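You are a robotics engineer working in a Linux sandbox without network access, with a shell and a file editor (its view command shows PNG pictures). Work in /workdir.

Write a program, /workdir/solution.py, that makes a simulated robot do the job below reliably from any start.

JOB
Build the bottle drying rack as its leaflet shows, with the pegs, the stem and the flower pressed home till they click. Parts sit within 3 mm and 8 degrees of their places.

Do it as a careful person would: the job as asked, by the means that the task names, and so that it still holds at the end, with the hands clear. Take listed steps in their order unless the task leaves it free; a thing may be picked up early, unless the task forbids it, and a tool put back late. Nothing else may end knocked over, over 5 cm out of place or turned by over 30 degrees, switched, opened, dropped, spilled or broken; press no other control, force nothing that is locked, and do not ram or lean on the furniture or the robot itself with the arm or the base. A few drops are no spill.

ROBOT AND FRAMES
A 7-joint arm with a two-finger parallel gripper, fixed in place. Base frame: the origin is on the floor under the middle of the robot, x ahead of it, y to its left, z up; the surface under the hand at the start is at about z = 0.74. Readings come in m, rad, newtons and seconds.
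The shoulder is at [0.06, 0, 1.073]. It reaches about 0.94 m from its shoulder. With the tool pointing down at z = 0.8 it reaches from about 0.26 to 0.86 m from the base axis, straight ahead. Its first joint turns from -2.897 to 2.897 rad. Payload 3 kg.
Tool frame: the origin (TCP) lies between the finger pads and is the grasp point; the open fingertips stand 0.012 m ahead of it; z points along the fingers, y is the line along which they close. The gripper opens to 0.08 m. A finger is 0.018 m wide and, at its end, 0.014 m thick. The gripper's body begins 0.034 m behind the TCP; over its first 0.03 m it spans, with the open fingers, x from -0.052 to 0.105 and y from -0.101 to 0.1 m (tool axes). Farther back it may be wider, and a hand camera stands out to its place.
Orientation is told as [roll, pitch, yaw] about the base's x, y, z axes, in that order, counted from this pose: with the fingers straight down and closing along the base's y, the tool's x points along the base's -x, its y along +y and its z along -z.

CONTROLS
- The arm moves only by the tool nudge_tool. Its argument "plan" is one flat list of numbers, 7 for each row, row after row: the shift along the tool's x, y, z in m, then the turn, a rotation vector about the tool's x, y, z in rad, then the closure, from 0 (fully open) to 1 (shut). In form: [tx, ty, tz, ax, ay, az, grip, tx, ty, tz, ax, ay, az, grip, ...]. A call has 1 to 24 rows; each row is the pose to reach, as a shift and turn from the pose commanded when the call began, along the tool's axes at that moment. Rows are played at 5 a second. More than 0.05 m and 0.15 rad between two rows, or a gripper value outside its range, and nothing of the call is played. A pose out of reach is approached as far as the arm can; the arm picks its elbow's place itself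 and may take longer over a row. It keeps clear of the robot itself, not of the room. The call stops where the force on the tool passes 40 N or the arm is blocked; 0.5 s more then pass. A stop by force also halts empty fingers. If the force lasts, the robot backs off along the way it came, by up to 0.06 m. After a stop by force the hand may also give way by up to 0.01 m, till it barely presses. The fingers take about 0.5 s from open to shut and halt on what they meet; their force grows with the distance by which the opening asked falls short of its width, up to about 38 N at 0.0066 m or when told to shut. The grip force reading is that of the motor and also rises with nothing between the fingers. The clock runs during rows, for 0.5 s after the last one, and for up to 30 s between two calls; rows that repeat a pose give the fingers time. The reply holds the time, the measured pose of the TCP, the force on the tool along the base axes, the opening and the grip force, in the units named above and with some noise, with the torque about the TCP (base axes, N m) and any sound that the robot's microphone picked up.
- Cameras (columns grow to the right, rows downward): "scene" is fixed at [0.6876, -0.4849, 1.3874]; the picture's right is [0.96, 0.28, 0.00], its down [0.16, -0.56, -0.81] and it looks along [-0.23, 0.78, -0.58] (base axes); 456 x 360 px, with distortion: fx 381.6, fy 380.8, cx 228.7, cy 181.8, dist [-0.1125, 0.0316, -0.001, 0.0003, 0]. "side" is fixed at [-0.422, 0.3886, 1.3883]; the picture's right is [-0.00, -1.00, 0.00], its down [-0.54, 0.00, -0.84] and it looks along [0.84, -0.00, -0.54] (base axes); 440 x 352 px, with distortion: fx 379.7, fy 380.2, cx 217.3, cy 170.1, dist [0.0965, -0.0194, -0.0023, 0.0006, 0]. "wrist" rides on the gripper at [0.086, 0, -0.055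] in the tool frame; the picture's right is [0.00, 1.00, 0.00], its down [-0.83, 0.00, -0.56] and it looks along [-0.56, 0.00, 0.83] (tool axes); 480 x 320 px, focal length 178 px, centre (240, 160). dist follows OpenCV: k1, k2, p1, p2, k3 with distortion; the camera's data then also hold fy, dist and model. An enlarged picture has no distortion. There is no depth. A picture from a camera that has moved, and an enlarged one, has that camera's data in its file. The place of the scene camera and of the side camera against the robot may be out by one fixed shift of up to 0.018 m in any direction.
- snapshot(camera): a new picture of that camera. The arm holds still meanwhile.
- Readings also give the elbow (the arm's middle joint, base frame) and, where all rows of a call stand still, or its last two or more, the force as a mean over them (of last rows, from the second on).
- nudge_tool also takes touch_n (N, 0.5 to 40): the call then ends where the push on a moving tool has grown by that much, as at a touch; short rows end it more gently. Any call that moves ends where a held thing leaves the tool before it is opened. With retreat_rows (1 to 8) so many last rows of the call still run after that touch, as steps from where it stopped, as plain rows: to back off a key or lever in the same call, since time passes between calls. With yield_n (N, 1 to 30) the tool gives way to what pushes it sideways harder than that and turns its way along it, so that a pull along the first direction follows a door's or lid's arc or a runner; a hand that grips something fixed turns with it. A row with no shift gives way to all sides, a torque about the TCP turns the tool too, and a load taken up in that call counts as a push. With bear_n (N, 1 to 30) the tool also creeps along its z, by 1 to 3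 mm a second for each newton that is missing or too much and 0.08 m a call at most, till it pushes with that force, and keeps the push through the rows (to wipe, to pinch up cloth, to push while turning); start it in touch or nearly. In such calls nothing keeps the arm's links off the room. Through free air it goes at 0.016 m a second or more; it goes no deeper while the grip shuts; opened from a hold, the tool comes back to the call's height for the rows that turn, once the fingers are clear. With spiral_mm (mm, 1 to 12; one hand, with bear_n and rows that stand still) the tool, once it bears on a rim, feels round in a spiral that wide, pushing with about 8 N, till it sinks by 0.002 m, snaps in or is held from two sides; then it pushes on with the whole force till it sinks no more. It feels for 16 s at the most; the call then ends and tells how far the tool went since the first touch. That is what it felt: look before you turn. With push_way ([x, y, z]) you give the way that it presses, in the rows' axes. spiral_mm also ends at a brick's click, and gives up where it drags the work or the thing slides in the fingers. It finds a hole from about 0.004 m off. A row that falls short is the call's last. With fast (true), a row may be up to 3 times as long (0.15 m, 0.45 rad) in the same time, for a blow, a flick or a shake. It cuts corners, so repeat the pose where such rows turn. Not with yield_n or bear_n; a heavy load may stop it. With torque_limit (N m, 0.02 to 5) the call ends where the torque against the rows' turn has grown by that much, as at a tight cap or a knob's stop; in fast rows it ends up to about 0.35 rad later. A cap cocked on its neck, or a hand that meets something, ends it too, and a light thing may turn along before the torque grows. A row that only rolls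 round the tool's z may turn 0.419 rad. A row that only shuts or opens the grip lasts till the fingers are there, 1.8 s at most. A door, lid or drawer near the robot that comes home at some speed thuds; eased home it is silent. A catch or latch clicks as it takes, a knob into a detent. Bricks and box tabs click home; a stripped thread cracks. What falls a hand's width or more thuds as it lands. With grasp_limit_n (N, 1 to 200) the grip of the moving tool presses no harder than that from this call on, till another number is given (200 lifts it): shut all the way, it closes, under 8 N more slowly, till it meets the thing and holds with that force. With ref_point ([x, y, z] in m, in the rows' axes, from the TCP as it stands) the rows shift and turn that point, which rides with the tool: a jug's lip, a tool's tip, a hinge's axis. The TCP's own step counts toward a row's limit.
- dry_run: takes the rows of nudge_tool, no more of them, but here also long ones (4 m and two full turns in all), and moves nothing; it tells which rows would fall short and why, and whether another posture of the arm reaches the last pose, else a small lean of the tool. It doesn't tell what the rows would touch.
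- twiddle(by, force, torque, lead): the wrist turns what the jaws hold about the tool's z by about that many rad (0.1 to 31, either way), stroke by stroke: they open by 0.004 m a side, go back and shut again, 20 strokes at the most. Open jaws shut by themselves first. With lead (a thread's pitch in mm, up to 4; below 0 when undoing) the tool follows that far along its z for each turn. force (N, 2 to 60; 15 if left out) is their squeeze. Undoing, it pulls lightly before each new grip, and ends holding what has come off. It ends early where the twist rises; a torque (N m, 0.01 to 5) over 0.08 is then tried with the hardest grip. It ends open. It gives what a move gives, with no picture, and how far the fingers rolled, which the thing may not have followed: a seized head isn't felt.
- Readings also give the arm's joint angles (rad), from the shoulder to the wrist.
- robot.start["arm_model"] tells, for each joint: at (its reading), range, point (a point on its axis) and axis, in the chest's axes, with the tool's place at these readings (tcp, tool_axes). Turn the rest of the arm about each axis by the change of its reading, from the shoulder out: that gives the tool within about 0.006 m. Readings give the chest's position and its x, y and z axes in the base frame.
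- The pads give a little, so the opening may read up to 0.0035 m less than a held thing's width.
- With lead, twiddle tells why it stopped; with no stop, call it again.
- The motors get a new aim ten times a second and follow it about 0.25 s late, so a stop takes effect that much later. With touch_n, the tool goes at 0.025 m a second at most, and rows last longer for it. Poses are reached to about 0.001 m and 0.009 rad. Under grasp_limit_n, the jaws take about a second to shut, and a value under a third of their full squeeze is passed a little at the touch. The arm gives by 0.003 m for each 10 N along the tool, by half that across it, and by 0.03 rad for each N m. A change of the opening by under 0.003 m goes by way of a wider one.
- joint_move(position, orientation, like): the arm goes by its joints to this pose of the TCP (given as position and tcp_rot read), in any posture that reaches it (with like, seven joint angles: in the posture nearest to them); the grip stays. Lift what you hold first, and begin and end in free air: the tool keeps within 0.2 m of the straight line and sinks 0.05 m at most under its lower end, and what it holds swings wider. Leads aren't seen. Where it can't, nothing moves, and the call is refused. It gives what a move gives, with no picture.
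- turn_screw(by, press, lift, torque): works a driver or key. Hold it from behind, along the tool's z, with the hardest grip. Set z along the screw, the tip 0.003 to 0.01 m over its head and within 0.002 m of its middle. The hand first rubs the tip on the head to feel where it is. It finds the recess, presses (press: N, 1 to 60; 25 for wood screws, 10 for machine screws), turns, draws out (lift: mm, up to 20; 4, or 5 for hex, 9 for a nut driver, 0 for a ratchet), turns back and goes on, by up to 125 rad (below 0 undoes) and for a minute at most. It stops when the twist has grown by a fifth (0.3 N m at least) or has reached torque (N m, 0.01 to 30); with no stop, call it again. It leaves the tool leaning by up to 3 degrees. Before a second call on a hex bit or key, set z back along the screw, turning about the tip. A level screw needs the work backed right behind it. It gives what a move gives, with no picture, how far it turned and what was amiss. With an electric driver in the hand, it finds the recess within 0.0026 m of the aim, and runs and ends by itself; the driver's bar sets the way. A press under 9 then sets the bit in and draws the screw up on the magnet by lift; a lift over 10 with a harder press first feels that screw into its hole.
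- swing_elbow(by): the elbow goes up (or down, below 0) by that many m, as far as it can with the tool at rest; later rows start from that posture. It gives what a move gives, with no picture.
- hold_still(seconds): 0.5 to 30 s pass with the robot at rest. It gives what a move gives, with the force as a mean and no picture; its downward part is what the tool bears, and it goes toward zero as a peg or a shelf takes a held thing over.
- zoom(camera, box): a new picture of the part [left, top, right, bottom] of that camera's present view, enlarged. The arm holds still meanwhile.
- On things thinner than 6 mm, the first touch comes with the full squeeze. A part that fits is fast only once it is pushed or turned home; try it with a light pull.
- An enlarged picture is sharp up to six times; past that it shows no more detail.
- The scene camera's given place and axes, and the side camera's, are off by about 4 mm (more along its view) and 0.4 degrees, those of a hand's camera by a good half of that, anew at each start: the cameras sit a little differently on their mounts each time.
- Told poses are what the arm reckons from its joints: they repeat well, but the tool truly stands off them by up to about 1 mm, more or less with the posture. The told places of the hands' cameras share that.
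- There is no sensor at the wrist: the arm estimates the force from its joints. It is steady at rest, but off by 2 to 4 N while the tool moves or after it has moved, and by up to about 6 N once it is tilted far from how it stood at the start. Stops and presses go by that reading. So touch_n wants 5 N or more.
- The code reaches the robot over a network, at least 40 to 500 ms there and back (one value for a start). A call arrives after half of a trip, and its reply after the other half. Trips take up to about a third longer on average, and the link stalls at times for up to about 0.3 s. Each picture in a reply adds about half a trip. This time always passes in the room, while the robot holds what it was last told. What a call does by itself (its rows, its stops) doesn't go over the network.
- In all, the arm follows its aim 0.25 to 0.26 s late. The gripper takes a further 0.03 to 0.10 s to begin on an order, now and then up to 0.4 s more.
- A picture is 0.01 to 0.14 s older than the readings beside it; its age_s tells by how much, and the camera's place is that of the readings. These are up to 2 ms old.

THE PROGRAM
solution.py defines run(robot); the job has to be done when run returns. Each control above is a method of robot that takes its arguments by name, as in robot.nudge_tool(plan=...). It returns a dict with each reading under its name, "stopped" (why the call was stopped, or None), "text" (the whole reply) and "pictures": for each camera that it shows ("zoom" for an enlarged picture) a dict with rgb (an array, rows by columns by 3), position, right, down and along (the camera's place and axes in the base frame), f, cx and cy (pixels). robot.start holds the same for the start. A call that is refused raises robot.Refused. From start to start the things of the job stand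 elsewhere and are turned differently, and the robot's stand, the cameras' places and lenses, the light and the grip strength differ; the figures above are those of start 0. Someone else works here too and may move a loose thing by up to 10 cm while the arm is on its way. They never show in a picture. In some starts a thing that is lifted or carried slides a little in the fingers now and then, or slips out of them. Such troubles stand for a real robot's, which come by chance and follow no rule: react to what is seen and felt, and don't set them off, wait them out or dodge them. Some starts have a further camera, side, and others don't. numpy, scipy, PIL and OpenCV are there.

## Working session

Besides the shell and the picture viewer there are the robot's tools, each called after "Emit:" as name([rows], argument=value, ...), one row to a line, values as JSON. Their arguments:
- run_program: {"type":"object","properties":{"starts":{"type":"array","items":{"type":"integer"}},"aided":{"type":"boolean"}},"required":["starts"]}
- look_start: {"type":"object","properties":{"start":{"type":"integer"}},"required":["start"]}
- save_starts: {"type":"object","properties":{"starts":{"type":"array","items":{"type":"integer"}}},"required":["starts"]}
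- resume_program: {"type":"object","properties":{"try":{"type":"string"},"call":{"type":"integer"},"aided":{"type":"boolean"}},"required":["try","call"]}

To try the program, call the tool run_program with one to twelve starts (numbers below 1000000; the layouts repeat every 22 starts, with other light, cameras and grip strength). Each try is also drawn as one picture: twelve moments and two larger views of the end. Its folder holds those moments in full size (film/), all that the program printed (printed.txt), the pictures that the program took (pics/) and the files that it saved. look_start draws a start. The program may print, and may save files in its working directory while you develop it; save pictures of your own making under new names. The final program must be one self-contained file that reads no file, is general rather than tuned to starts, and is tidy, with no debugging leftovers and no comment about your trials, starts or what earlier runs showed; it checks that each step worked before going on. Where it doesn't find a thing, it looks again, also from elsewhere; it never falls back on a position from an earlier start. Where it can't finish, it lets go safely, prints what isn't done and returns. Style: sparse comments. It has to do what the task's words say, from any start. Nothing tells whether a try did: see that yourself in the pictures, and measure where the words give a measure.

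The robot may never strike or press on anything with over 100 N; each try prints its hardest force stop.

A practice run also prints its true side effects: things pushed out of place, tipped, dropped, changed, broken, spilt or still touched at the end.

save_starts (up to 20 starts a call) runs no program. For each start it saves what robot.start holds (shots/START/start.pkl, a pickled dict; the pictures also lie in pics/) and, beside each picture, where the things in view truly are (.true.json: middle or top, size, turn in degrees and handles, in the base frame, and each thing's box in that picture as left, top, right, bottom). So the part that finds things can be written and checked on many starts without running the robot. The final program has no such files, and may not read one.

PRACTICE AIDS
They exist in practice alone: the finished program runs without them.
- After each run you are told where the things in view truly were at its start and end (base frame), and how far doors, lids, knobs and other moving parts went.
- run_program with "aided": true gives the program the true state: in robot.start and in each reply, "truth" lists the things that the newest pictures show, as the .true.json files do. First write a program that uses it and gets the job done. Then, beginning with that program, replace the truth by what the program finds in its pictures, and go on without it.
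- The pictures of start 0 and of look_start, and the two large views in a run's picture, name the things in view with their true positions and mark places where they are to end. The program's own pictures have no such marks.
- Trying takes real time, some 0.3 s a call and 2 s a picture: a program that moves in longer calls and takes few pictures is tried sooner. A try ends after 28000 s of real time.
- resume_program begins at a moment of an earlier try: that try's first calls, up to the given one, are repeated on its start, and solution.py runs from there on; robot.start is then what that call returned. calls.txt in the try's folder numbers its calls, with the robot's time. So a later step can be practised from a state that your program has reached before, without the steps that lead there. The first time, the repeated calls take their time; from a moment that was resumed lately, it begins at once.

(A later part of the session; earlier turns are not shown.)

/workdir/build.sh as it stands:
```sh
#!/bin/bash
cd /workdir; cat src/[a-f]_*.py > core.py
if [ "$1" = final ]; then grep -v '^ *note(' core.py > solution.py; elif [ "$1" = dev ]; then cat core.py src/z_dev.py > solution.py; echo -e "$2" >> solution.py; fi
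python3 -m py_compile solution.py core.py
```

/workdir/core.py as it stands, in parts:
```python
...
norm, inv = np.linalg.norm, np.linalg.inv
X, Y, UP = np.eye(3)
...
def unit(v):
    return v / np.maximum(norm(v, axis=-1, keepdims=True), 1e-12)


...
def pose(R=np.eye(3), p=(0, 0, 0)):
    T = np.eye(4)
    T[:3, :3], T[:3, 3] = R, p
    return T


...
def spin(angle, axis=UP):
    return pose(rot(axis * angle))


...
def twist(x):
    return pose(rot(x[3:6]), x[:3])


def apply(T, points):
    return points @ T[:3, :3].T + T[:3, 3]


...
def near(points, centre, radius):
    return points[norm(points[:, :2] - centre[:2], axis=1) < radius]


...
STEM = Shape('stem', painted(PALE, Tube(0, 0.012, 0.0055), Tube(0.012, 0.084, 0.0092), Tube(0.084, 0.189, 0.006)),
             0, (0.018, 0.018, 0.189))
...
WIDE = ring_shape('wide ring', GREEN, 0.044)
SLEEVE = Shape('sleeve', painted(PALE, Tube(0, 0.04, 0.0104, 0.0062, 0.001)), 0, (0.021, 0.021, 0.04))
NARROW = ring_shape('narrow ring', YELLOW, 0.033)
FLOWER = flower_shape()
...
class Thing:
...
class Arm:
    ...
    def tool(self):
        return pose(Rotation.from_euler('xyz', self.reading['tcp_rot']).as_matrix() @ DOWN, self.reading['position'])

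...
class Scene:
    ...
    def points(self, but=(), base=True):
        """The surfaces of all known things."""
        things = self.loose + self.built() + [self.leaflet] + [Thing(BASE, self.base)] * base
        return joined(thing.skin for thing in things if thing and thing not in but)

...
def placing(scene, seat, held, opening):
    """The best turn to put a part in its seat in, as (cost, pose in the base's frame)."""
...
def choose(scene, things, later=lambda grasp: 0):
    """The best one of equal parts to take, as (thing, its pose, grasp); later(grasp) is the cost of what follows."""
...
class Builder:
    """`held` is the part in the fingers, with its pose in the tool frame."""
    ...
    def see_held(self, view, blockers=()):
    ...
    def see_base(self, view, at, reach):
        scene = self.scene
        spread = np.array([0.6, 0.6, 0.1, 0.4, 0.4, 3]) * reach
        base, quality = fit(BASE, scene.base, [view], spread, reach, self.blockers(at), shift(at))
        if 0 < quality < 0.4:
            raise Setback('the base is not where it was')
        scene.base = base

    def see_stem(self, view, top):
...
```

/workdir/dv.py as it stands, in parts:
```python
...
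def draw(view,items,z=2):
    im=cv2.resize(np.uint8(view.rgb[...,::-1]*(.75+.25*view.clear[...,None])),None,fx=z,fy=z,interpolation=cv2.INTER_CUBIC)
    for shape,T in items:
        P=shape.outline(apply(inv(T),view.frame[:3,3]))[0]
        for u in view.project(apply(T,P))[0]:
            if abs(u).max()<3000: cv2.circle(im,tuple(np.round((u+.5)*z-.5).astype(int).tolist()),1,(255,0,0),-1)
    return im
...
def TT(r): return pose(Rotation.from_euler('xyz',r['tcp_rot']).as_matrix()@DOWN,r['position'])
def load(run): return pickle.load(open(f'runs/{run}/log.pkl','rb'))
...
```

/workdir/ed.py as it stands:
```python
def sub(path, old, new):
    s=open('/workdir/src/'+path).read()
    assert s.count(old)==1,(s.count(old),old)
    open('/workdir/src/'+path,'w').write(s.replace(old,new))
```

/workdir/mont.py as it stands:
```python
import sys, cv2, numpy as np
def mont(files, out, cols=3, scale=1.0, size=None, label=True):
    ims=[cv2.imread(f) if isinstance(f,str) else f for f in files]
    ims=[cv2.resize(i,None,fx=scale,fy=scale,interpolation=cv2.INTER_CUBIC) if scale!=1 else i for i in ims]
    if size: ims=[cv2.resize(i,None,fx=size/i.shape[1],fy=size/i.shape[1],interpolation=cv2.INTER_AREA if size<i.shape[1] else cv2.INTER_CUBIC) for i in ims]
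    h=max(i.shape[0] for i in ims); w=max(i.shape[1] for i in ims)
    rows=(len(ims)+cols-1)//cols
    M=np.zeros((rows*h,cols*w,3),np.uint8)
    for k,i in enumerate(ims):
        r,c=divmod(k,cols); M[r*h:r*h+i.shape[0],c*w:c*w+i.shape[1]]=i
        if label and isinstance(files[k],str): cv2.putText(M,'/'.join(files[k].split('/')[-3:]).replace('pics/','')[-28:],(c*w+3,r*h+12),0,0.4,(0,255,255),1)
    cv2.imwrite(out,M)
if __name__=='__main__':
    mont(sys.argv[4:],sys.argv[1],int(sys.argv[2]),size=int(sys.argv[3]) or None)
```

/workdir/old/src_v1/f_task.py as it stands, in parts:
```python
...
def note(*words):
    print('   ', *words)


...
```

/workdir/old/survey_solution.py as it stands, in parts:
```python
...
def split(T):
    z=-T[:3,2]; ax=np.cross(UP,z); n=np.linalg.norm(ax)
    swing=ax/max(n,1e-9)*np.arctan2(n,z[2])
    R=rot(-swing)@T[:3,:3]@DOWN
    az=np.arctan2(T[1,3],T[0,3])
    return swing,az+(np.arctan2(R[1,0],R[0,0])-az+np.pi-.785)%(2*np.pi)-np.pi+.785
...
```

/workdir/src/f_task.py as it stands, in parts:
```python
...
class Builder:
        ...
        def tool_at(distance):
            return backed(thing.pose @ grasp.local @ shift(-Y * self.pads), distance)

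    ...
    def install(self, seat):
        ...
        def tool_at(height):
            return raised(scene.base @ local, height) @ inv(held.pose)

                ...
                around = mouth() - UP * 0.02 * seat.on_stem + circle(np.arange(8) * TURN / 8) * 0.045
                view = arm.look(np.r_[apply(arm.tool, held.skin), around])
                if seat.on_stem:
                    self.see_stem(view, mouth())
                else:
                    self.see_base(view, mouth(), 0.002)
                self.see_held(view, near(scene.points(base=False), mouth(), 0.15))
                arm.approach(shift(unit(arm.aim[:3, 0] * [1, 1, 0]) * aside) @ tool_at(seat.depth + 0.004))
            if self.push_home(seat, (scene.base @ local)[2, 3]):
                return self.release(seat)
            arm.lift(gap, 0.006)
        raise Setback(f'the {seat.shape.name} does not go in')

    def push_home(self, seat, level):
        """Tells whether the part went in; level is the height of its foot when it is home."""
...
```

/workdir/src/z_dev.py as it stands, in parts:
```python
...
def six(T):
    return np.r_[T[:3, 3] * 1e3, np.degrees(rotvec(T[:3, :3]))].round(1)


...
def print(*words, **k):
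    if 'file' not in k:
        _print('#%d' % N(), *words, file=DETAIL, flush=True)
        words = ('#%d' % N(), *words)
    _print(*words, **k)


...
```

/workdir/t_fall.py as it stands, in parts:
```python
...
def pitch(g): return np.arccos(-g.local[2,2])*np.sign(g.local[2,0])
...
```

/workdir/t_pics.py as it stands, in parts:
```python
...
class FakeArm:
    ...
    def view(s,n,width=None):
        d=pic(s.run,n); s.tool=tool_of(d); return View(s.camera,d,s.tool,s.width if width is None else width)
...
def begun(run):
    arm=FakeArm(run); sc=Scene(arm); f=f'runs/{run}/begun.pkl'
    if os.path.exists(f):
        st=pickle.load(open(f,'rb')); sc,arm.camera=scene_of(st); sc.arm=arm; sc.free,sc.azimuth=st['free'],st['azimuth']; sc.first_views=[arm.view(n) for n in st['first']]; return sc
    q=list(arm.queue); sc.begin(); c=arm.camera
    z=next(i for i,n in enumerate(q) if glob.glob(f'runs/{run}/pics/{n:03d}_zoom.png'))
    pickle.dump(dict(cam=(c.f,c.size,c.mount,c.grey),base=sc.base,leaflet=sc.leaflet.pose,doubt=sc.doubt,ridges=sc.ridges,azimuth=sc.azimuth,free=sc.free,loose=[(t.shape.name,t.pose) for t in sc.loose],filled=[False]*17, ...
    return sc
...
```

View /workdir/v/a.png

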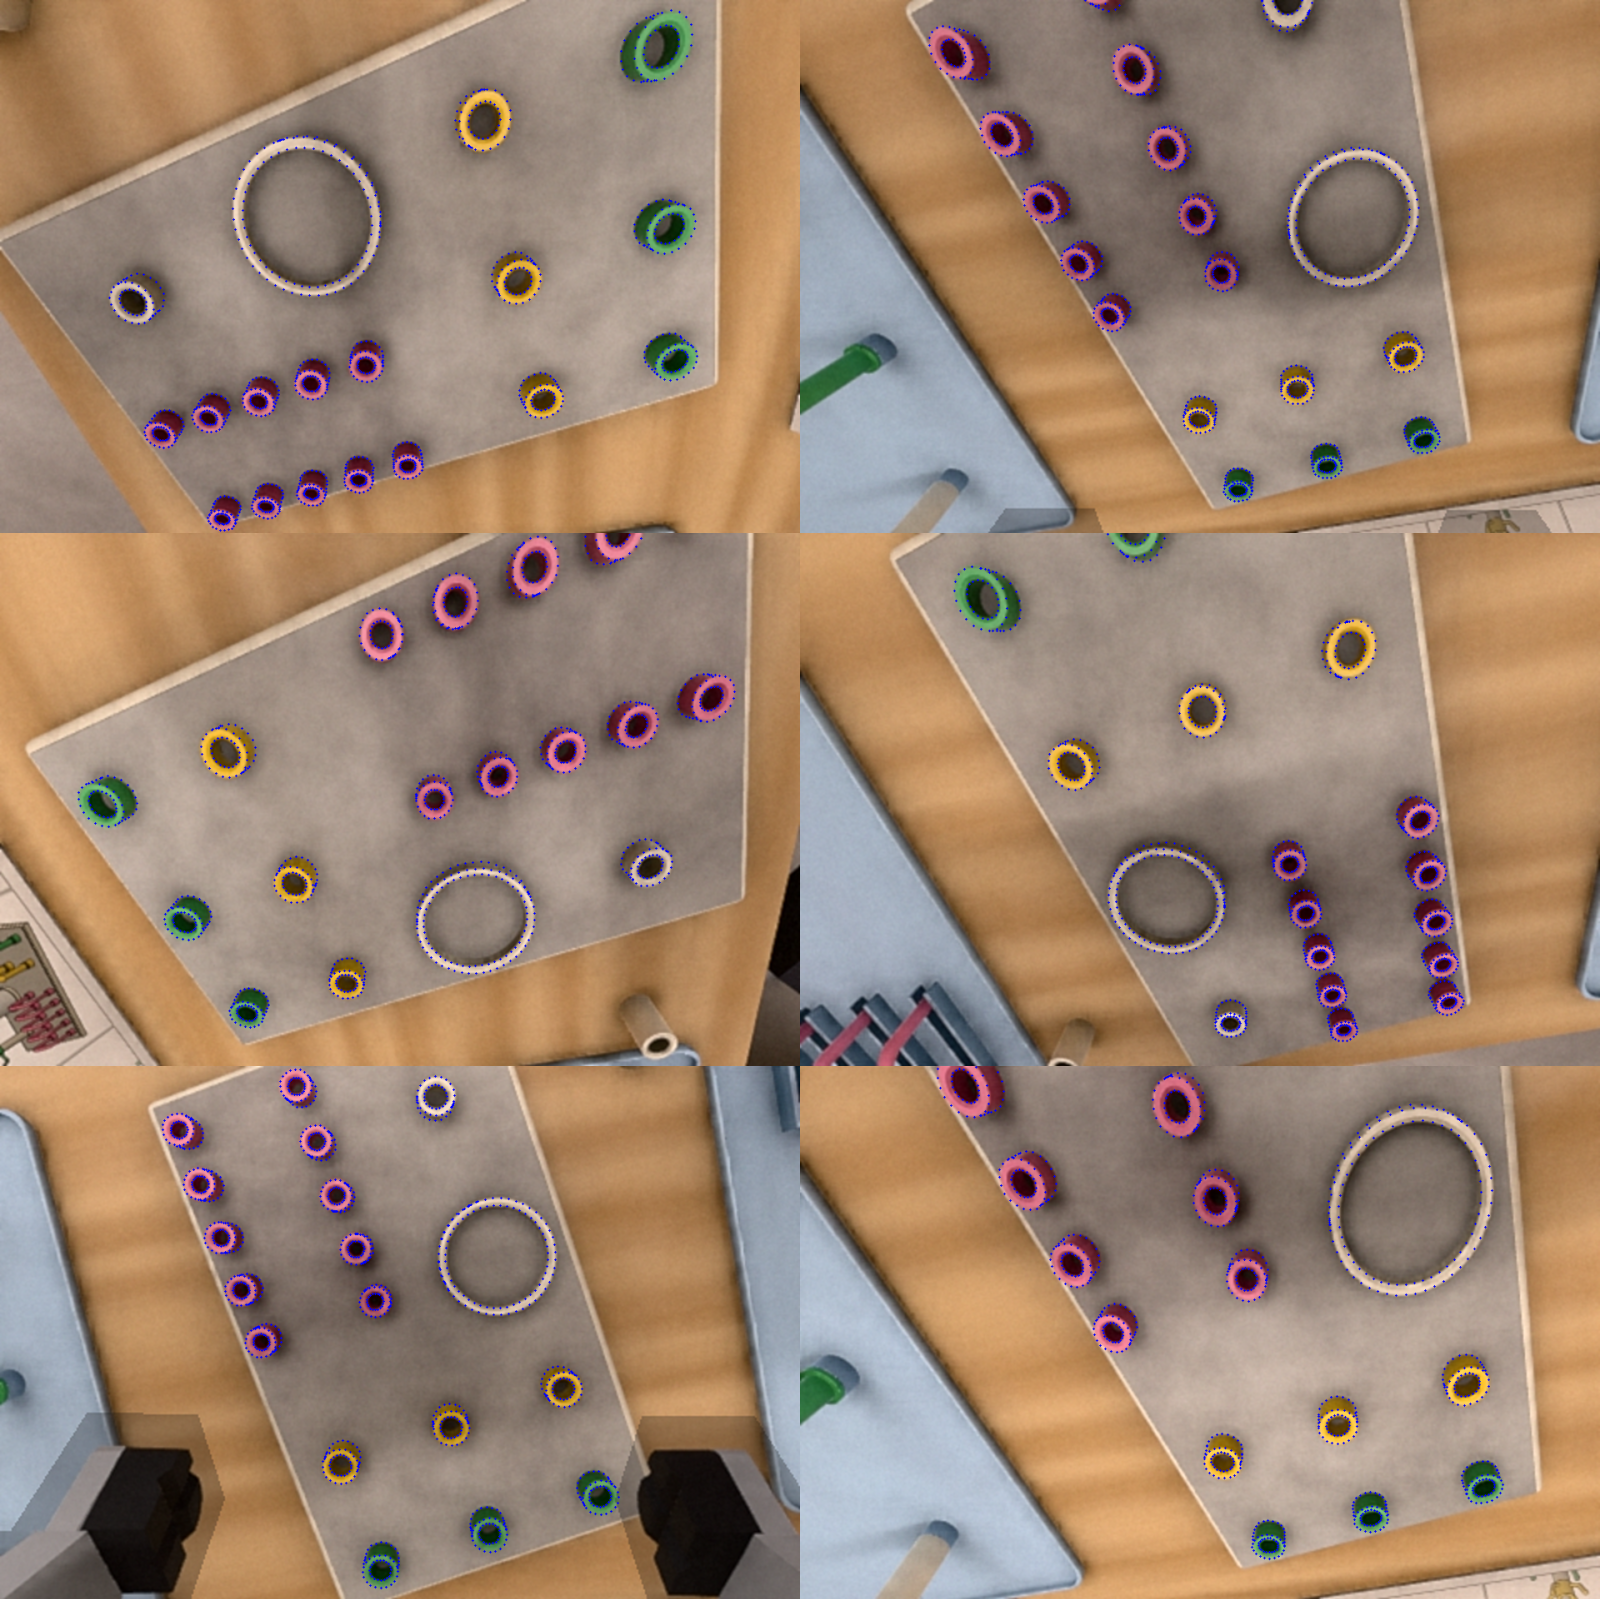

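```bash
cd /workdir && cat > t_w233.py <<'EOF'
from t_pics import *
run='033_start233'; sc=begun(run); arm=sc.arm
for s in sc.seats[:13]: s.filled=True
sc.loose=[t for t in sc.loose if t.shape in (WIDE,NARROW,SLEEVE,FLOWER)]
seat=sc.seats[13]; b=Builder.__new__(Builder); b.arm,b.scene,b.pads=arm,sc,0
th,T,g=choose(sc,[t for t in sc.loose if t.shape is WIDE],lambda g: placing(sc,seat,inv(g.local),g.loosened)[0]); print(g.point,pitch(g))
sc.loose.remove(th); b.grasp=g; b.held=Thing(WIDE,inv(g.local)); ims=[]
cost,local=placing(sc,seat,b.held.pose,g.loosened)
mouth=lambda: apply(sc.base@local,UP*seat.depth)
_fit=core.fit
def spy(shape,*a,**k):
    r=_fit(shape,*a,**k); print('    ',shape.name,round(r[1],2),end=''); return r
core.fit=spy
for n in (351,353,358,363,368,373,379,392,395,400,527,529,609,611):
    v=arm.view(n,.024)
    if n in (351,392,527,609): b.see_base(v,mouth(),.004); b.see_held(v); b.see_stem(v,mouth())
    else: b.see_stem(v,mouth()); b.see_held(v,near(sc.points(base=False),mouth(),.15))
    print('\n',n,'mouth',mouth()*1e3,'in tool',(apply(inv(arm.tool),mouth())*1e3).round(1),'held',six(b.held.pose@spin(0))[:3],'ring axis at mouth height',(apply(inv(arm.tool@b.held.pose),mouth())*1e3).round(1))
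    if n in (351,353,395,611): ims.append(draw(v,[(STEM,sc.base@sc.seats[12].local),(WIDE,arm.tool@b.held.pose)],3)[0:720,300:1200])
mont(ims,'v/a.png',2,size=800)
EOF
python3 t_w233.py
```

```text
[0.    0.    0.029] -0.1500000000000003
     base 0.73     wide ring 0.81     stem 0.67
 351 mouth [308.6991 207.8125 949.8935] in tool [10.9  2.7 66.5] held [ 5.7  0.1 27.2] ring axis at mouth height [  1.1   2.6 -39.6]
     stem 0.65     wide ring 0.8
 353 mouth [308.6823 208.2737 949.8176] in tool [ 8.4  1.6 49.4] held [ 5.9  0.1 27.1] ring axis at mouth height [  1.1   1.4 -22.4]
     stem 0.66     wide ring 0.79
 358 mouth [308.5381 208.3832 949.7767] in tool [ 8.9  0.8 48.7] held [ 5.8  0.2 27. ] ring axis at mouth height [  0.4   0.6 -21.9]
     stem 0.62     wide ring 0.79
 363 mouth [308.5409 208.0791 949.6205] in tool [ 9.9  0.9 48.7] held [ 5.9  0.2 27.1] ring axis at mouth height [ -0.6   0.7 -22. ]
     stem 0.64     wide ring 0.79
 368 mouth [308.599  208.2989 949.4955] in tool [ 9.   1.4 49.4] held [ 5.9  0.2 27.1] ring axis at mouth height [  0.4   1.1 -22.5]
     stem 0.63     wide ring 0.79
 373 mouth [308.3517 208.119  949.4567] in tool [ 9.3  1.5 48.4] held [ 5.8  0.3 27. ] ring axis at mouth height [ -0.1   1.1 -21.7]
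     stem 0.63     wide ring 0.8
 379 mouth [308.473  208.0268 949.3651] in tool [ 9.7  1.6 48.2] held [ 5.9  0.3 27.1] ring axis at mouth height [ -0.4   1.2 -21.4]
     base 0.73     wide ring 0.78     stem 0.63
 392 mouth [308.6453 207.9748 949.5631] in tool [12.3  1.6 66.6] held [ 5.2  0.4 30.4] ring axis at mouth height [ -2.2   1.1 -36.9]
     stem 0.63     wide ring 0.79
 395 mouth [308.0845 208.3042 949.5865] in tool [ 8.1  1.7 52.6] held [ 5.4  0.4 30.7] ring axis at mouth height [  0.5   1.2 -22.1]
     stem 0.64     wide ring 0.79
 400 mouth [308.5177 208.1703 949.4726] in tool [ 9.2  1.1 52.3] held [ 5.4  0.4 30.7] ring axis at mouth height [ -0.6   0.6 -21.9]
     base 0.68     wide ring 0.34     wide ring 0.79     wide ring 0.79     stem 0.66
 527 mouth [308.5421 207.9579 949.6373] in tool [12.   2.  66.4] held [ 5.8  0.3 26.4] ring axis at mouth height [  0.    1.7 -40.5]
     stem 0.64     wide ring 0.8
 529 mouth [308.4059 208.2433 949.6129] in tool [ 8.3  0.9 48.5] held [ 6.   0.3 26.4] ring axis at mouth height [  1.3   0.6 -22.2]
     base 0.69     wide ring 0.81     stem 0.66
 609 mouth [308.4237 208.2445 949.8024] in tool [12.4  0.8 65.8] held [ 5.9  0.3 26.4] ring axis at mouth height [ -0.3   0.4 -39.9]
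     stem 0.62     wide ring 0.79
 611 mouth [308.3881 207.8258 949.706 ] in tool [ 9.9  1.3 47.5] held [ 6.   0.3 26.4] ring axis at mouth height [ -0.5   1.  -21.5]
```

View /workdir/v/a.png

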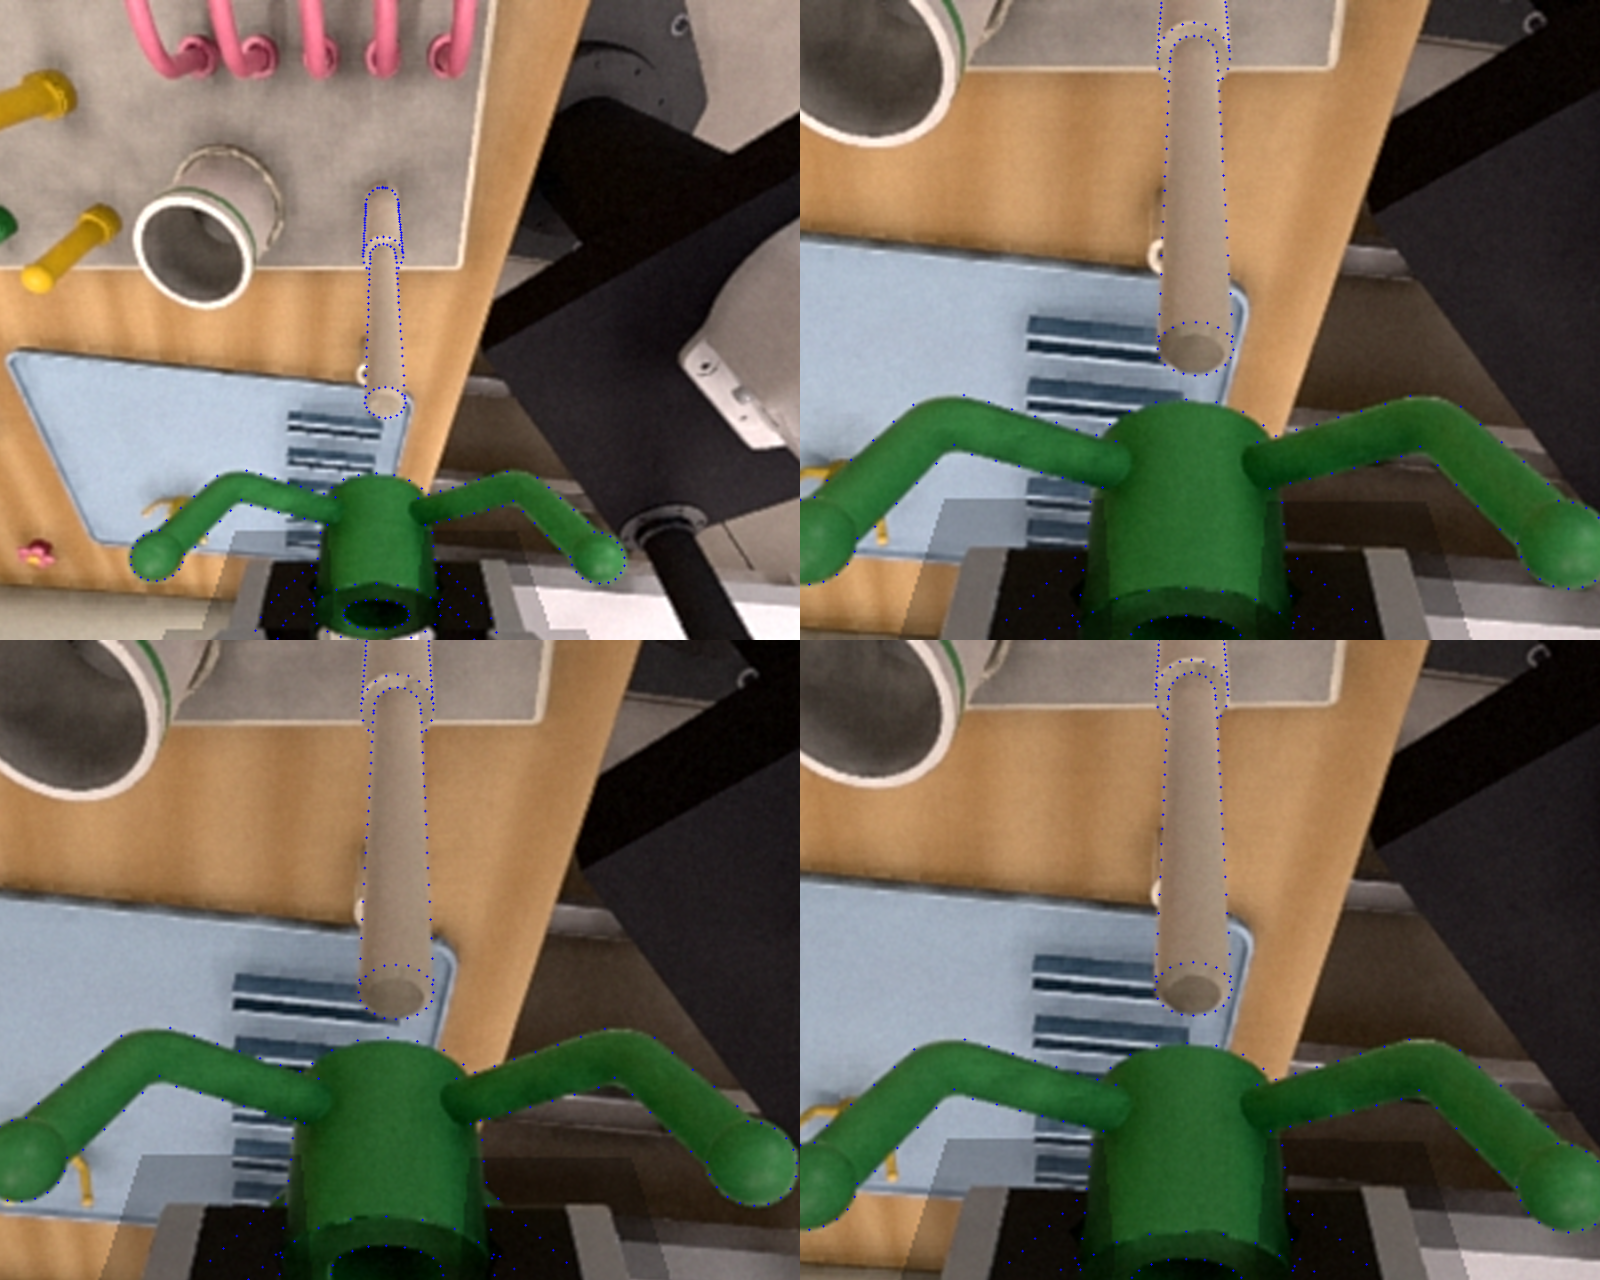

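```bash
cd /workdir && cat > t_track.py <<'EOF'
from dv import *
import sys,glob,os
# controller's commanded pose rebuilt from the rows, between stops
R={}
for d in sorted(sum([glob.glob(f'runs/{a}*') for a in sys.argv[1:]],[])):
    L=pickle.load(open(d+'/log.pkl','rb')); S=pickle.load(open(d+'/states.pkl','rb')); last=L[0][2]; rec=[]
    for i,(n,k,r) in enumerate(L):
        if n=='nudge_tool':
            rows=np.reshape(k['plan'],(-1,7)); D=twist(rows[-1,:6]); T0=TT(last); T1=TT(r)
            e=(T1-T0@D)[:3,3]*1e3
            if r.get('stopped'):
                way=unit(T0[:3,:3]@rows[-1,:3]); e=e-way*(e@way)
            rec.append((i,e,bool(r.get('stopped')),k.get('touch_n'),T1[:3,3]))
        if 'position' in r: last=r
    rec={x[0]:x for x in rec}
    for n,(name,st) in S.items():
        if name!='install': continue
        z=next((i for i in range(n,len(L)) if L[i][0]=='zoom'),None)
        if z is None or not all(j in rec for j in (z-1,z+1,z+2)): continue
        R.setdefault(d[5:],[]).append([rec[z-1][1][:2],rec[z+1][1][:2],rec[z+2][1][:2]])
A=np.concatenate(list(R.values()))
for k,v in R.items():
    v=np.array(v); print(k,'rms approach1, approach2, feel',np.sqrt((v**2).sum(2).mean(0)).round(2),'max',norm(v,axis=2).max(0).round(2),'a2+feel max',norm(v[:,1]+v[:,2],axis=1).max().round(2))
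for nm,x in (('a1',A[:,0]),('a2',A[:,1]),('f',A[:,2]),('a1+a2',A[:,0]+A[:,1]),('a1+a2+f',A.sum(1)),('a2+f',A[:,1]+A[:,2])): print(nm,np.sqrt((x**2).sum(1).mean()).round(2),np.quantile(norm(x,axis=1),[.9,.99]).round(2))
EOF
python3 t_track.py 032 029
```

```text
029_start113 rms approach1, approach2, feel [0.65 0.64 0.62] max [1.11 1.36 1.02] a2+feel max 1.28
029_start88 rms approach1, approach2, feel [0.52 0.51 0.56] max [0.98 0.88 0.9 ] a2+feel max 1.34
029_start89 rms approach1, approach2, feel [0.53 0.63 0.61] max [0.88 1.4  1.18] a2+feel max 1.38
029_start90 rms approach1, approach2, feel [0.64 0.59 0.52] max [1.14 0.99 0.94] a2+feel max 1.45
029_start92 rms approach1, approach2, feel [0.61 0.51 0.58] max [1.14 0.9  1.12] a2+feel max 1.03
029_start93 rms approach1, approach2, feel [0.56 0.55 0.7 ] max [0.99 1.15 1.66] a2+feel max 1.28
029_start94 rms approach1, approach2, feel [0.66 0.6  0.48] max [1.26 1.09 0.88] a2+feel max 1.42
029_start98 rms approach1, approach2, feel [0.54 0.47 0.61] max [0.98 0.85 1.09] a2+feel max 1.16
032_start102 rms approach1, approach2, feel [0.51 0.53 0.72] max [0.85 0.87 1.38] a2+feel max 1.08
032_start103 rms approach1, approach2, feel [0.67 0.47 0.72] max [1.2  0.81 1.49] a2+feel max 1.23
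032_start106 rms approach1, approach2, feel [0.6 0.5 0.6] max [1.01 1.03 1.12] a2+feel max 0.94
032_start112 rms approach1, approach2, feel [0.56 0.52 0.6 ] max [1.3  0.98 1.26] a2+feel max 0.8
032_start114 rms approach1, approach2, feel [0.64 0.45 0.61] max [1.22 1.01 1.11] a2+feel max 0.92
032_start95 rms approach1, approach2, feel [0.48 0.52 0.58] max [0.8  1.11 0.92] a2+feel max 1.01
032_start96 rms approach1, approach2, feel [0.78 0.48 0.7 ] max [1.42 0.79 1.42] a2+feel max 1.09
032_start97 rms approach1, approach2, feel [0.64 0.32 0.54] max [1.37 0.57 0.87] a2+feel max 1.05
a1 0.6 [0.9  1.27]
a2 0.52 [0.81 1.12]
f 0.61 [0.9  1.39]
a1+a2 0.64 [0.99 1.21]
a1+a2+f 0.69 [1.1  1.44]
a2+f 0.62 [0.96 1.35]
```

```bash
cd /workdir && python3 - <<'EOF'
from ed import sub
sub('f_task.py','''            if self.push_home(seat, (scene.base @ local)[2, 3]):
''','''            note('miss', six(inv(arm.aim) @ arm.tool), six(inv(tool_at(seat.depth + 0.004)) @ arm.tool))
            if self.push_home(seat, (scene.base @ local)[2, 3]):
''')
EOF
./build.sh dev "MAXSET=1; MAXT=400; ONLY=[12,13]"
```

```text
(no output)
```

Emit:
run_program(starts=[233], aided=true)

```text
start 233: the program ran to its end; ended at 159 s after 75 calls; force stops 0; side effects: none; picture: runs/034_start233/film.png
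truly, at the start (base frame, m): drying rack base middle [0.414, 0.258, 0.756], turned 53.0 degrees; plate hoop middle [0.053, 0.482, 0.782], turned -45.0 degrees; plate hoop middle [0.085, 0.45, 0.782], turned -45.0 degrees; plate hoop middle [0.117, 0.418, 0.782], turned -45.0 degrees; plate hoop middle [0.148, 0.386, 0.782], turned -45.0 degrees; plate hoop middle [0.18, 0.354, 0.782], turned -45.0 degrees; wide branch ring middle [0.049, 0.597, 0.757], turned 114.0 degrees; narrow branch ring middle [0.188, 0.559, 0.761], turned -38.0 degrees; spacer sleeve middle [0.221, 0.282, 0.76], turned -31.0 degrees; spoon pot middle [0.787, 0.282, 0.78], turned 121.0 degrees; short bottle peg middle [0.511, 0.009, 0.788], turned -45.0 degrees; short bottle peg middle [0.624, -0.104, 0.788], turned -45.0 degrees; short bottle peg middle [0.639, 0.023, 0.788], turned -45.0 degrees; tall bottle peg middle [0.568, -0.047, 0.811], turned -45.0 degrees; tall bottle peg middle [0.582, 0.08, 0.811], turned -45.0 degrees; tall bottle peg middle [0.695, -0.033, 0.811], turned -45.0 degrees
truly, at the end (base frame, m): drying rack base middle [0.414, 0.258, 0.756], turned 53.0 degrees; plate hoop middle [0.053, 0.482, 0.782], turned -45.0 degrees; plate hoop middle [0.085, 0.45, 0.782], turned -45.0 degrees; plate hoop middle [0.117, 0.418, 0.782], turned -45.0 degrees; plate hoop middle [0.148, 0.386, 0.782], turned -45.0 degrees; plate hoop middle [0.18, 0.354, 0.782], turned -45.0 degrees; wide branch ring middle [0.309, 0.206, 0.862], turned 52.0 degrees; narrow branch ring middle [0.188, 0.559, 0.761], turned -38.0 degrees; spacer sleeve middle [0.221, 0.282, 0.76], turned -31.0 degrees; spoon pot middle [0.787, 0.282, 0.78], turned 121.0 degrees; short bottle peg middle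 [0.511, 0.009, 0.788], turned -45.0 degrees; short bottle peg middle [0.624, -0.104, 0.788], turned -45.0 degrees; short bottle peg middle [0.639, 0.023, 0.788], turned -45.0 degrees; tall bottle peg middle [0.568, -0.047, 0.811], turned -45.0 degrees; tall bottle peg middle [0.582, 0.08, 0.811], turned -45.0 degrees; tall bottle peg middle [0.695, -0.033, 0.811], turned -45.0 degrees
#75 built
#75 calls 76 real 208 s sim 158.1 {'nudge_tool': 151, 'snapshot': 20, 'zoom': 12}
```

```bash
cd /workdir && tail -32 runs/034_start233/detail.txt | sed 's/; the commanded pose now lies on the row.s line, as far along as t[a-z]*//' | cut -c1-200; python3 - <<'EOF'
from dv import *
L=load('034_start233')
for i in range(62,76):
    n,k,r=L[i]; print(i,n,r.get('position'),r.get('joint angles'),r.get('ft_force'), r.get('text','')[:0])
print(L[70][2]['text'])
EOF
```

```text
#49      fit018 stem q 0.56 reach 0.024 d(tool) [0.4 0.1 5. ] mm rot [-0.1 -1.3 -0. ] deg z 0.8073
#49      fit019 stem q 0.56 reach 0.003 d(tool) [-0.   0.   0.2] mm rot [ 0. -0.  0.] deg z 0.8071
#51      fit020 base q 0.86 reach 0.002 d(tool) [-0.  -0.2  0.2] mm rot [-0.   0.  -0.1] deg z 0.7400
#51      fit021 stem q 0.57 reach 0.003 d(tool) [-0.6  0.1 -0.2] mm rot [ 0.2  0.4 -0. ] deg z 0.7854
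#51      fit022 stem q 0.57 reach 0.007 d(tool) [-1.6  0.2  0.3] mm rot [ 0.3  0.7 -0. ] deg z 0.7849
#51      fit023 stem q 0.57 reach 0.003 d(tool) [-0.1  0.   0.1] mm rot [ 0.  0. -0.] deg z 0.7849
#51      fit024 stem q 0.57 reach 0.014 d(tool) [-1.9  0.2  0.4] mm rot [0.3 0.8 0. ] deg z 0.7848
#51      fit025 stem q 0.57 reach 0.003 d(tool) [-0.  0.  0.] mm rot [ 0.  0. -0.] deg z 0.7848
#51      fit026 stem q 0.57 reach 0.024 d(tool) [-1.9  0.2  0.4] mm rot [0.3 0.8 0. ] deg z 0.7848
#51      fit027 stem q 0.57 reach 0.003 d(tool) [-0.  0.  0.] mm rot [ 0. -0. -0.] deg z 0.7848
#52    miss [ 0.4 -0.7  0.1  0.2  0.3  0.2] [ 0.4 -0.7  0.1  0.2  0.3  0.2]
#53      t=116.5 nudge_tool stopped in row 10: touch | heard snap [0.3088, 0.2065, 0.9353] [2.0, 1.2, -0.1] 0.011
#53    entered 0.0006 of 0.012 True [2.0, 1.2, -0.1]
#54      t=118.3 nudge_tool stopped in row 5: touch | heard None [0.3088, 0.2065, 0.9353] [-0.6, 2.2, 1.6] 0.011
#54    after 0.0006 [-0.6, 2.2, 1.6]
#56 STATE pick wide ring
#56 wide ring at [0.0493 0.5993 0.7412] lean 0 wrist 0.02 tilt 0.01 stretch 0.518 room [0.0684 0.0288] grasp [0.    0.    0.032] 0.15 later 0.03 0.3s
#59      fit028 wide ring q 0.83 reach 0.003 d(tool) [-0.8  0.5  1.7] mm rot [-0.5 -0.1 -0.1] deg z 0.7394
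#61      fit029 wide ring q 0.81 reach 0.003 d(tool) [ 0.5 -0.3 -0.8] mm rot [ 0.1 -0.  -0. ] deg z 0.7402
#61      fit030 wide ring q 0.81 reach 0.003 d(tool) [-0.2  0.1  0.2] mm rot [-0.1 -0.1 -0. ] deg z 0.7400
#65 STATE install wide ring
#67      fit031 base q 0.73 reach 0.004 d(tool) [-0.   0.3 -0.1] mm rot [ 0.  -0.1  0. ] deg z 0.7402
#67      fit032 wide ring q 0.82 reach 0.003 d(tool) [-0.3  0.3  0.3] mm rot [ 0.1  0.1 -0.2] deg z 0.9898
#67      fit033 stem q 0.51 reach 0.002 d(tool) [-0.3 -0.1 -0. ] mm rot [-0. -0.  0.] deg z 0.7607
#69      fit034 stem q 0.60 reach 0.002 d(tool) [-0.4  0.1  0. ] mm rot [-0. -0.  0.] deg z 0.7607
#69      fit035 wide ring q 0.82 reach 0.003 d(tool) [ 0.4  0.2 -0.6] mm rot [0.1 0.1 0.2] deg z 0.9722
#70    miss [-0.  -0.3 -0.   0.2 -0.2 -0.1] [-0.  -0.3 -0.   0.2 -0.2 -0.1]
#71    entered 0.09 of 0.105 False [0.9, 0.5, 0.7]
#75      fit036 wide ring q 0.84 reach 0.003 d(tool) [ 0.  -0.4  0.1] mm rot [-0.2 -0.2  0.6] deg z 0.8446
#75    inspected wide ring 0.84 [ 0.2 -0.4 -0.1  0.3 -0.1 -0.6]
#75 built
#75 calls 76 real 208 s sim 158.1 {'nudge_tool': 151, 'snapshot': 20, 'zoom': 12}
62 nudge_tool [0.0497, 0.5989, 0.8066] [1.916, 0.593, -0.323, 2.018, 0.353, 0.576, -1.044] [2.5, 0.6, 0.9] 
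63 nudge_tool [0.0492, 0.5994, 0.7724] [1.883, 0.667, -0.281, 1.995, 0.374, 0.52, -1.058] [1.4, 0.5, 1.1] 
64 nudge_tool [0.0493, 0.5993, 0.7724] [1.883, 0.668, -0.281, 1.995, 0.374, 0.52, -1.058] [1.4, 1.3, 1.2] 
65 nudge_tool [0.0484, 0.599, 0.8022] [1.923, 0.604, -0.328, 2.014, 0.365, 0.571, -1.051] [2.9, 0.9, 0.6] 
66 nudge_tool [0.309, 0.2075, 1.0224] [1.29, -0.789, -0.599, 2.803, -0.471, 1.073, -0.232] [-1.3, 1.7, 0.4] 
67 snapshot None None None 
68 nudge_tool [0.3097, 0.2079, 1.0043] [1.286, -0.752, -0.62, 2.829, -0.485, 1.012, -0.234] [-0.4, 1.4, 0.1] 
69 zoom None None None 
70 nudge_tool [0.3098, 0.2084, 0.9858] [1.295, -0.723, -0.66, 2.857, -0.513, 0.944, -0.229] [1.3, 1.7, 0.7] 
71 nudge_tool [0.3096, 0.2083, 0.9668] [1.293, -0.672, -0.682, 2.882, -0.527, 0.871, -0.23] [0.9, 0.5, 0.7] 
72 nudge_tool [0.3099, 0.2082, 0.9202] [1.311, -0.515, -0.749, 2.925, -0.55, 0.674, -0.237] [0.1, 1.8, -0.3] 
73 nudge_tool [0.3099, 0.2082, 0.9192] [1.311, -0.511, -0.75, 2.925, -0.55, 0.67, -0.237] [0.0, 0.6, -0.2] 
74 nudge_tool [0.3096, 0.2081, 0.9691] [1.292, -0.679, -0.677, 2.88, -0.524, 0.881, -0.23] [-2.7, -0.3, -0.1] 
75 zoom None None None 
t: 148.9
position: [0.3098, 0.2084, 0.9858]
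tcp_rot: [0.0, -0.016, 1.309]
ft_force: [1.3, 1.7, 0.7]
wrist_torque: [-0.16, 0.15, -0.03]
grip_width: 0.0238
grip_force: 43.9
joint angles: [1.295, -0.723, -0.66, 2.857, -0.513, 0.944, -0.229]
elbow: [0.0652, -0.1681, 1.3531]
joints allow a turn about the tool's z of: [3.142, -3.84]
chest position: [0.0, 0.0002, 1.0729]
chest axes: [[1.0, 0.0, 0.0], [0.0, 1.0, -0.0001], [0.0, 0.0001, 1.0]]
```

```bash
cd /workdir && cat > solution.py <<'EOF'
import numpy as np
def run(robot):
    def show(tag, r):
        print(tag, r['position'], r['tcp_rot'], r['joint angles'], r['ft_force'], r['stopped'], [l for l in r['text'].split('\n') if 'reach' in l or 'short' in l or 'limit' in l])
    show('start', robot.start)
    def go(d, n=2, **k):
        show(str(d), robot.nudge_tool(plan=sum([[d[0]*(i+1)/n, d[1]*(i+1)/n, d[2]*(i+1)/n, 0, 0, 0, 1] for i in range(n)], []), **k))
    go([0, 0, 0]); go([0, 0, 0]); go([0, .002, 0]); go([0, .003, 0]); go([0, .005, 0]); go([0, -.01, 0]); go([0, 0, 0]); go([0, 0, -.02], 4); go([0, 0, .02], 4, touch_n=10); go([0, 0, 0])
EOF
```

```text
(no output)
```

Emit:
resume_program(try="033_start233", call=315)

```text
start 233: the program ran to its end; ended at 644 s after 10 calls; force stops 0; side effects: dr low is still touched; picture: runs/035_start233/film.png
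truly, at the start (base frame, m): drying rack base middle [0.414, 0.258, 0.756], turned 53.0 degrees; plate hoop middle [0.053, 0.482, 0.782], turned -45.0 degrees; plate hoop middle [0.085, 0.45, 0.782], turned -45.0 degrees; plate hoop middle [0.117, 0.418, 0.782], turned -45.0 degrees; plate hoop middle [0.148, 0.386, 0.782], turned -45.0 degrees; plate hoop middle [0.18, 0.354, 0.782], turned -45.0 degrees; wide branch ring middle [0.049, 0.597, 0.757], turned 114.0 degrees; narrow branch ring middle [0.188, 0.559, 0.761], turned -38.0 degrees; spacer sleeve middle [0.221, 0.282, 0.76], turned -31.0 degrees; spoon pot middle [0.787, 0.282, 0.78], turned 121.0 degrees; short bottle peg middle [0.511, 0.009, 0.788], turned -45.0 degrees; short bottle peg middle [0.624, -0.104, 0.788], turned -45.0 degrees; short bottle peg middle [0.639, 0.023, 0.788], turned -45.0 degrees; tall bottle peg middle [0.568, -0.047, 0.811], turned -45.0 degrees; tall bottle peg middle [0.582, 0.08, 0.811], turned -45.0 degrees; tall bottle peg middle [0.695, -0.033, 0.811], turned -45.0 degrees
truly, at the end (base frame, m): drying rack base middle [0.414, 0.258, 0.756], turned 53.0 degrees; plate hoop middle [0.371, 0.123, 0.797], turned -127.0 degrees; plate hoop middle [0.388, 0.146, 0.797], turned -126.0 degrees; plate hoop middle [0.406, 0.168, 0.797], turned -127.0 degrees; plate hoop middle [0.425, 0.193, 0.797], turned -126.0 degrees; plate hoop middle [0.443, 0.217, 0.797], turned -126.0 degrees; wide branch ring middle [0.309, 0.207, 0.988], turned 142.0 degrees; narrow branch ring middle [0.188, 0.559, 0.761], turned -38.0 degrees; spacer sleeve middle [0.221, 0.282, 0.76], turned -31.0 degrees; spoon pot middle [0.362, 0.28, 0.799], turned 21.0 degrees; short bottle peg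 middle [0.506, 0.271, 0.803], turned -5.0 degrees; short bottle peg middle [0.402, 0.35, 0.803], turned 155.0 degrees; short bottle peg middle [0.453, 0.31, 0.803], turned -136.0 degrees; tall bottle peg middle [0.493, 0.362, 0.826], turned -45.0 degrees; tall bottle peg middle [0.545, 0.322, 0.826], turned -47.0 degrees; tall bottle peg middle [0.441, 0.401, 0.826], turned -16.0 degrees
start [0.3087, 0.2081, 1.0002] [0.0, -0.157, 2.478] [1.112, -0.67, -0.511, 2.827, -0.19, 0.96, -1.663] [0.3, -1.6, 0.7] None []
[0, 0, 0] [0.3087, 0.2081, 1.0001] [0.0, -0.157, 2.478] [1.112, -0.67, -0.511, 2.827, -0.19, 0.96, -1.663] [0.4, -0.8, 0.4] None []
[0, 0, 0] [0.3087, 0.2081, 1.0001] [0.0, -0.157, 2.478] [1.112, -0.67, -0.511, 2.827, -0.19, 0.96, -1.663] [0.5, -0.5, 1.0] None []
[0, 0.002, 0] [0.3074, 0.2067, 1.0001] [-0.009, -0.162, 2.48] [1.108, -0.682, -0.513, 2.836, -0.19, 0.956, -1.669] [1.2, 1.5, 0.7] None []
[0, 0.003, 0] [0.3054, 0.2044, 1.0001] [-0.007, -0.162, 2.48] [1.103, -0.693, -0.511, 2.843, -0.194, 0.962, -1.667] [0.9, 0.5, -0.2] None []
[0, 0.005, 0] [0.302, 0.1998, 1.0003] [-0.009, -0.162, 2.48] [1.091, -0.716, -0.506, 2.857, -0.199, 0.97, -1.665] [-0.4, 1.1, -0.3] None []
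[0, -0.01, 0] [0.3081, 0.2078, 1.0] [-0.007, -0.162, 2.48] [1.11, -0.675, -0.513, 2.833, -0.187, 0.955, -1.669] [-0.8, 0.4, -1.0] None []
[0, 0, 0] [0.3081, 0.2078, 1.0] [-0.007, -0.162, 2.48] [1.11, -0.677, -0.513, 2.833, -0.187, 0.955, -1.669] [-0.2, 0.3, -1.2] None []
[0, 0, -0.02] [0.3107, 0.206, 1.0201] [-0.007, -0.162, 2.48] [1.101, -0.709, -0.497, 2.798, -0.183, 1.021, -1.665] [0.6, 1.2, 0.4] None []
[0, 0, 0.02] [0.3083, 0.2084, 1.0002] [-0.007, -0.162, 2.48] [1.108, -0.674, -0.51, 2.831, -0.183, 0.955, -1.67] [0.8, 0.5, -1.3] None []
[0, 0, 0] [0.3083, 0.2083, 1.0003] [-0.007, -0.162, 2.48] [1.108, -0.674, -0.51, 2.831, -0.183, 0.955, -1.67] [1.6, 0.3, -0.8] None []
```

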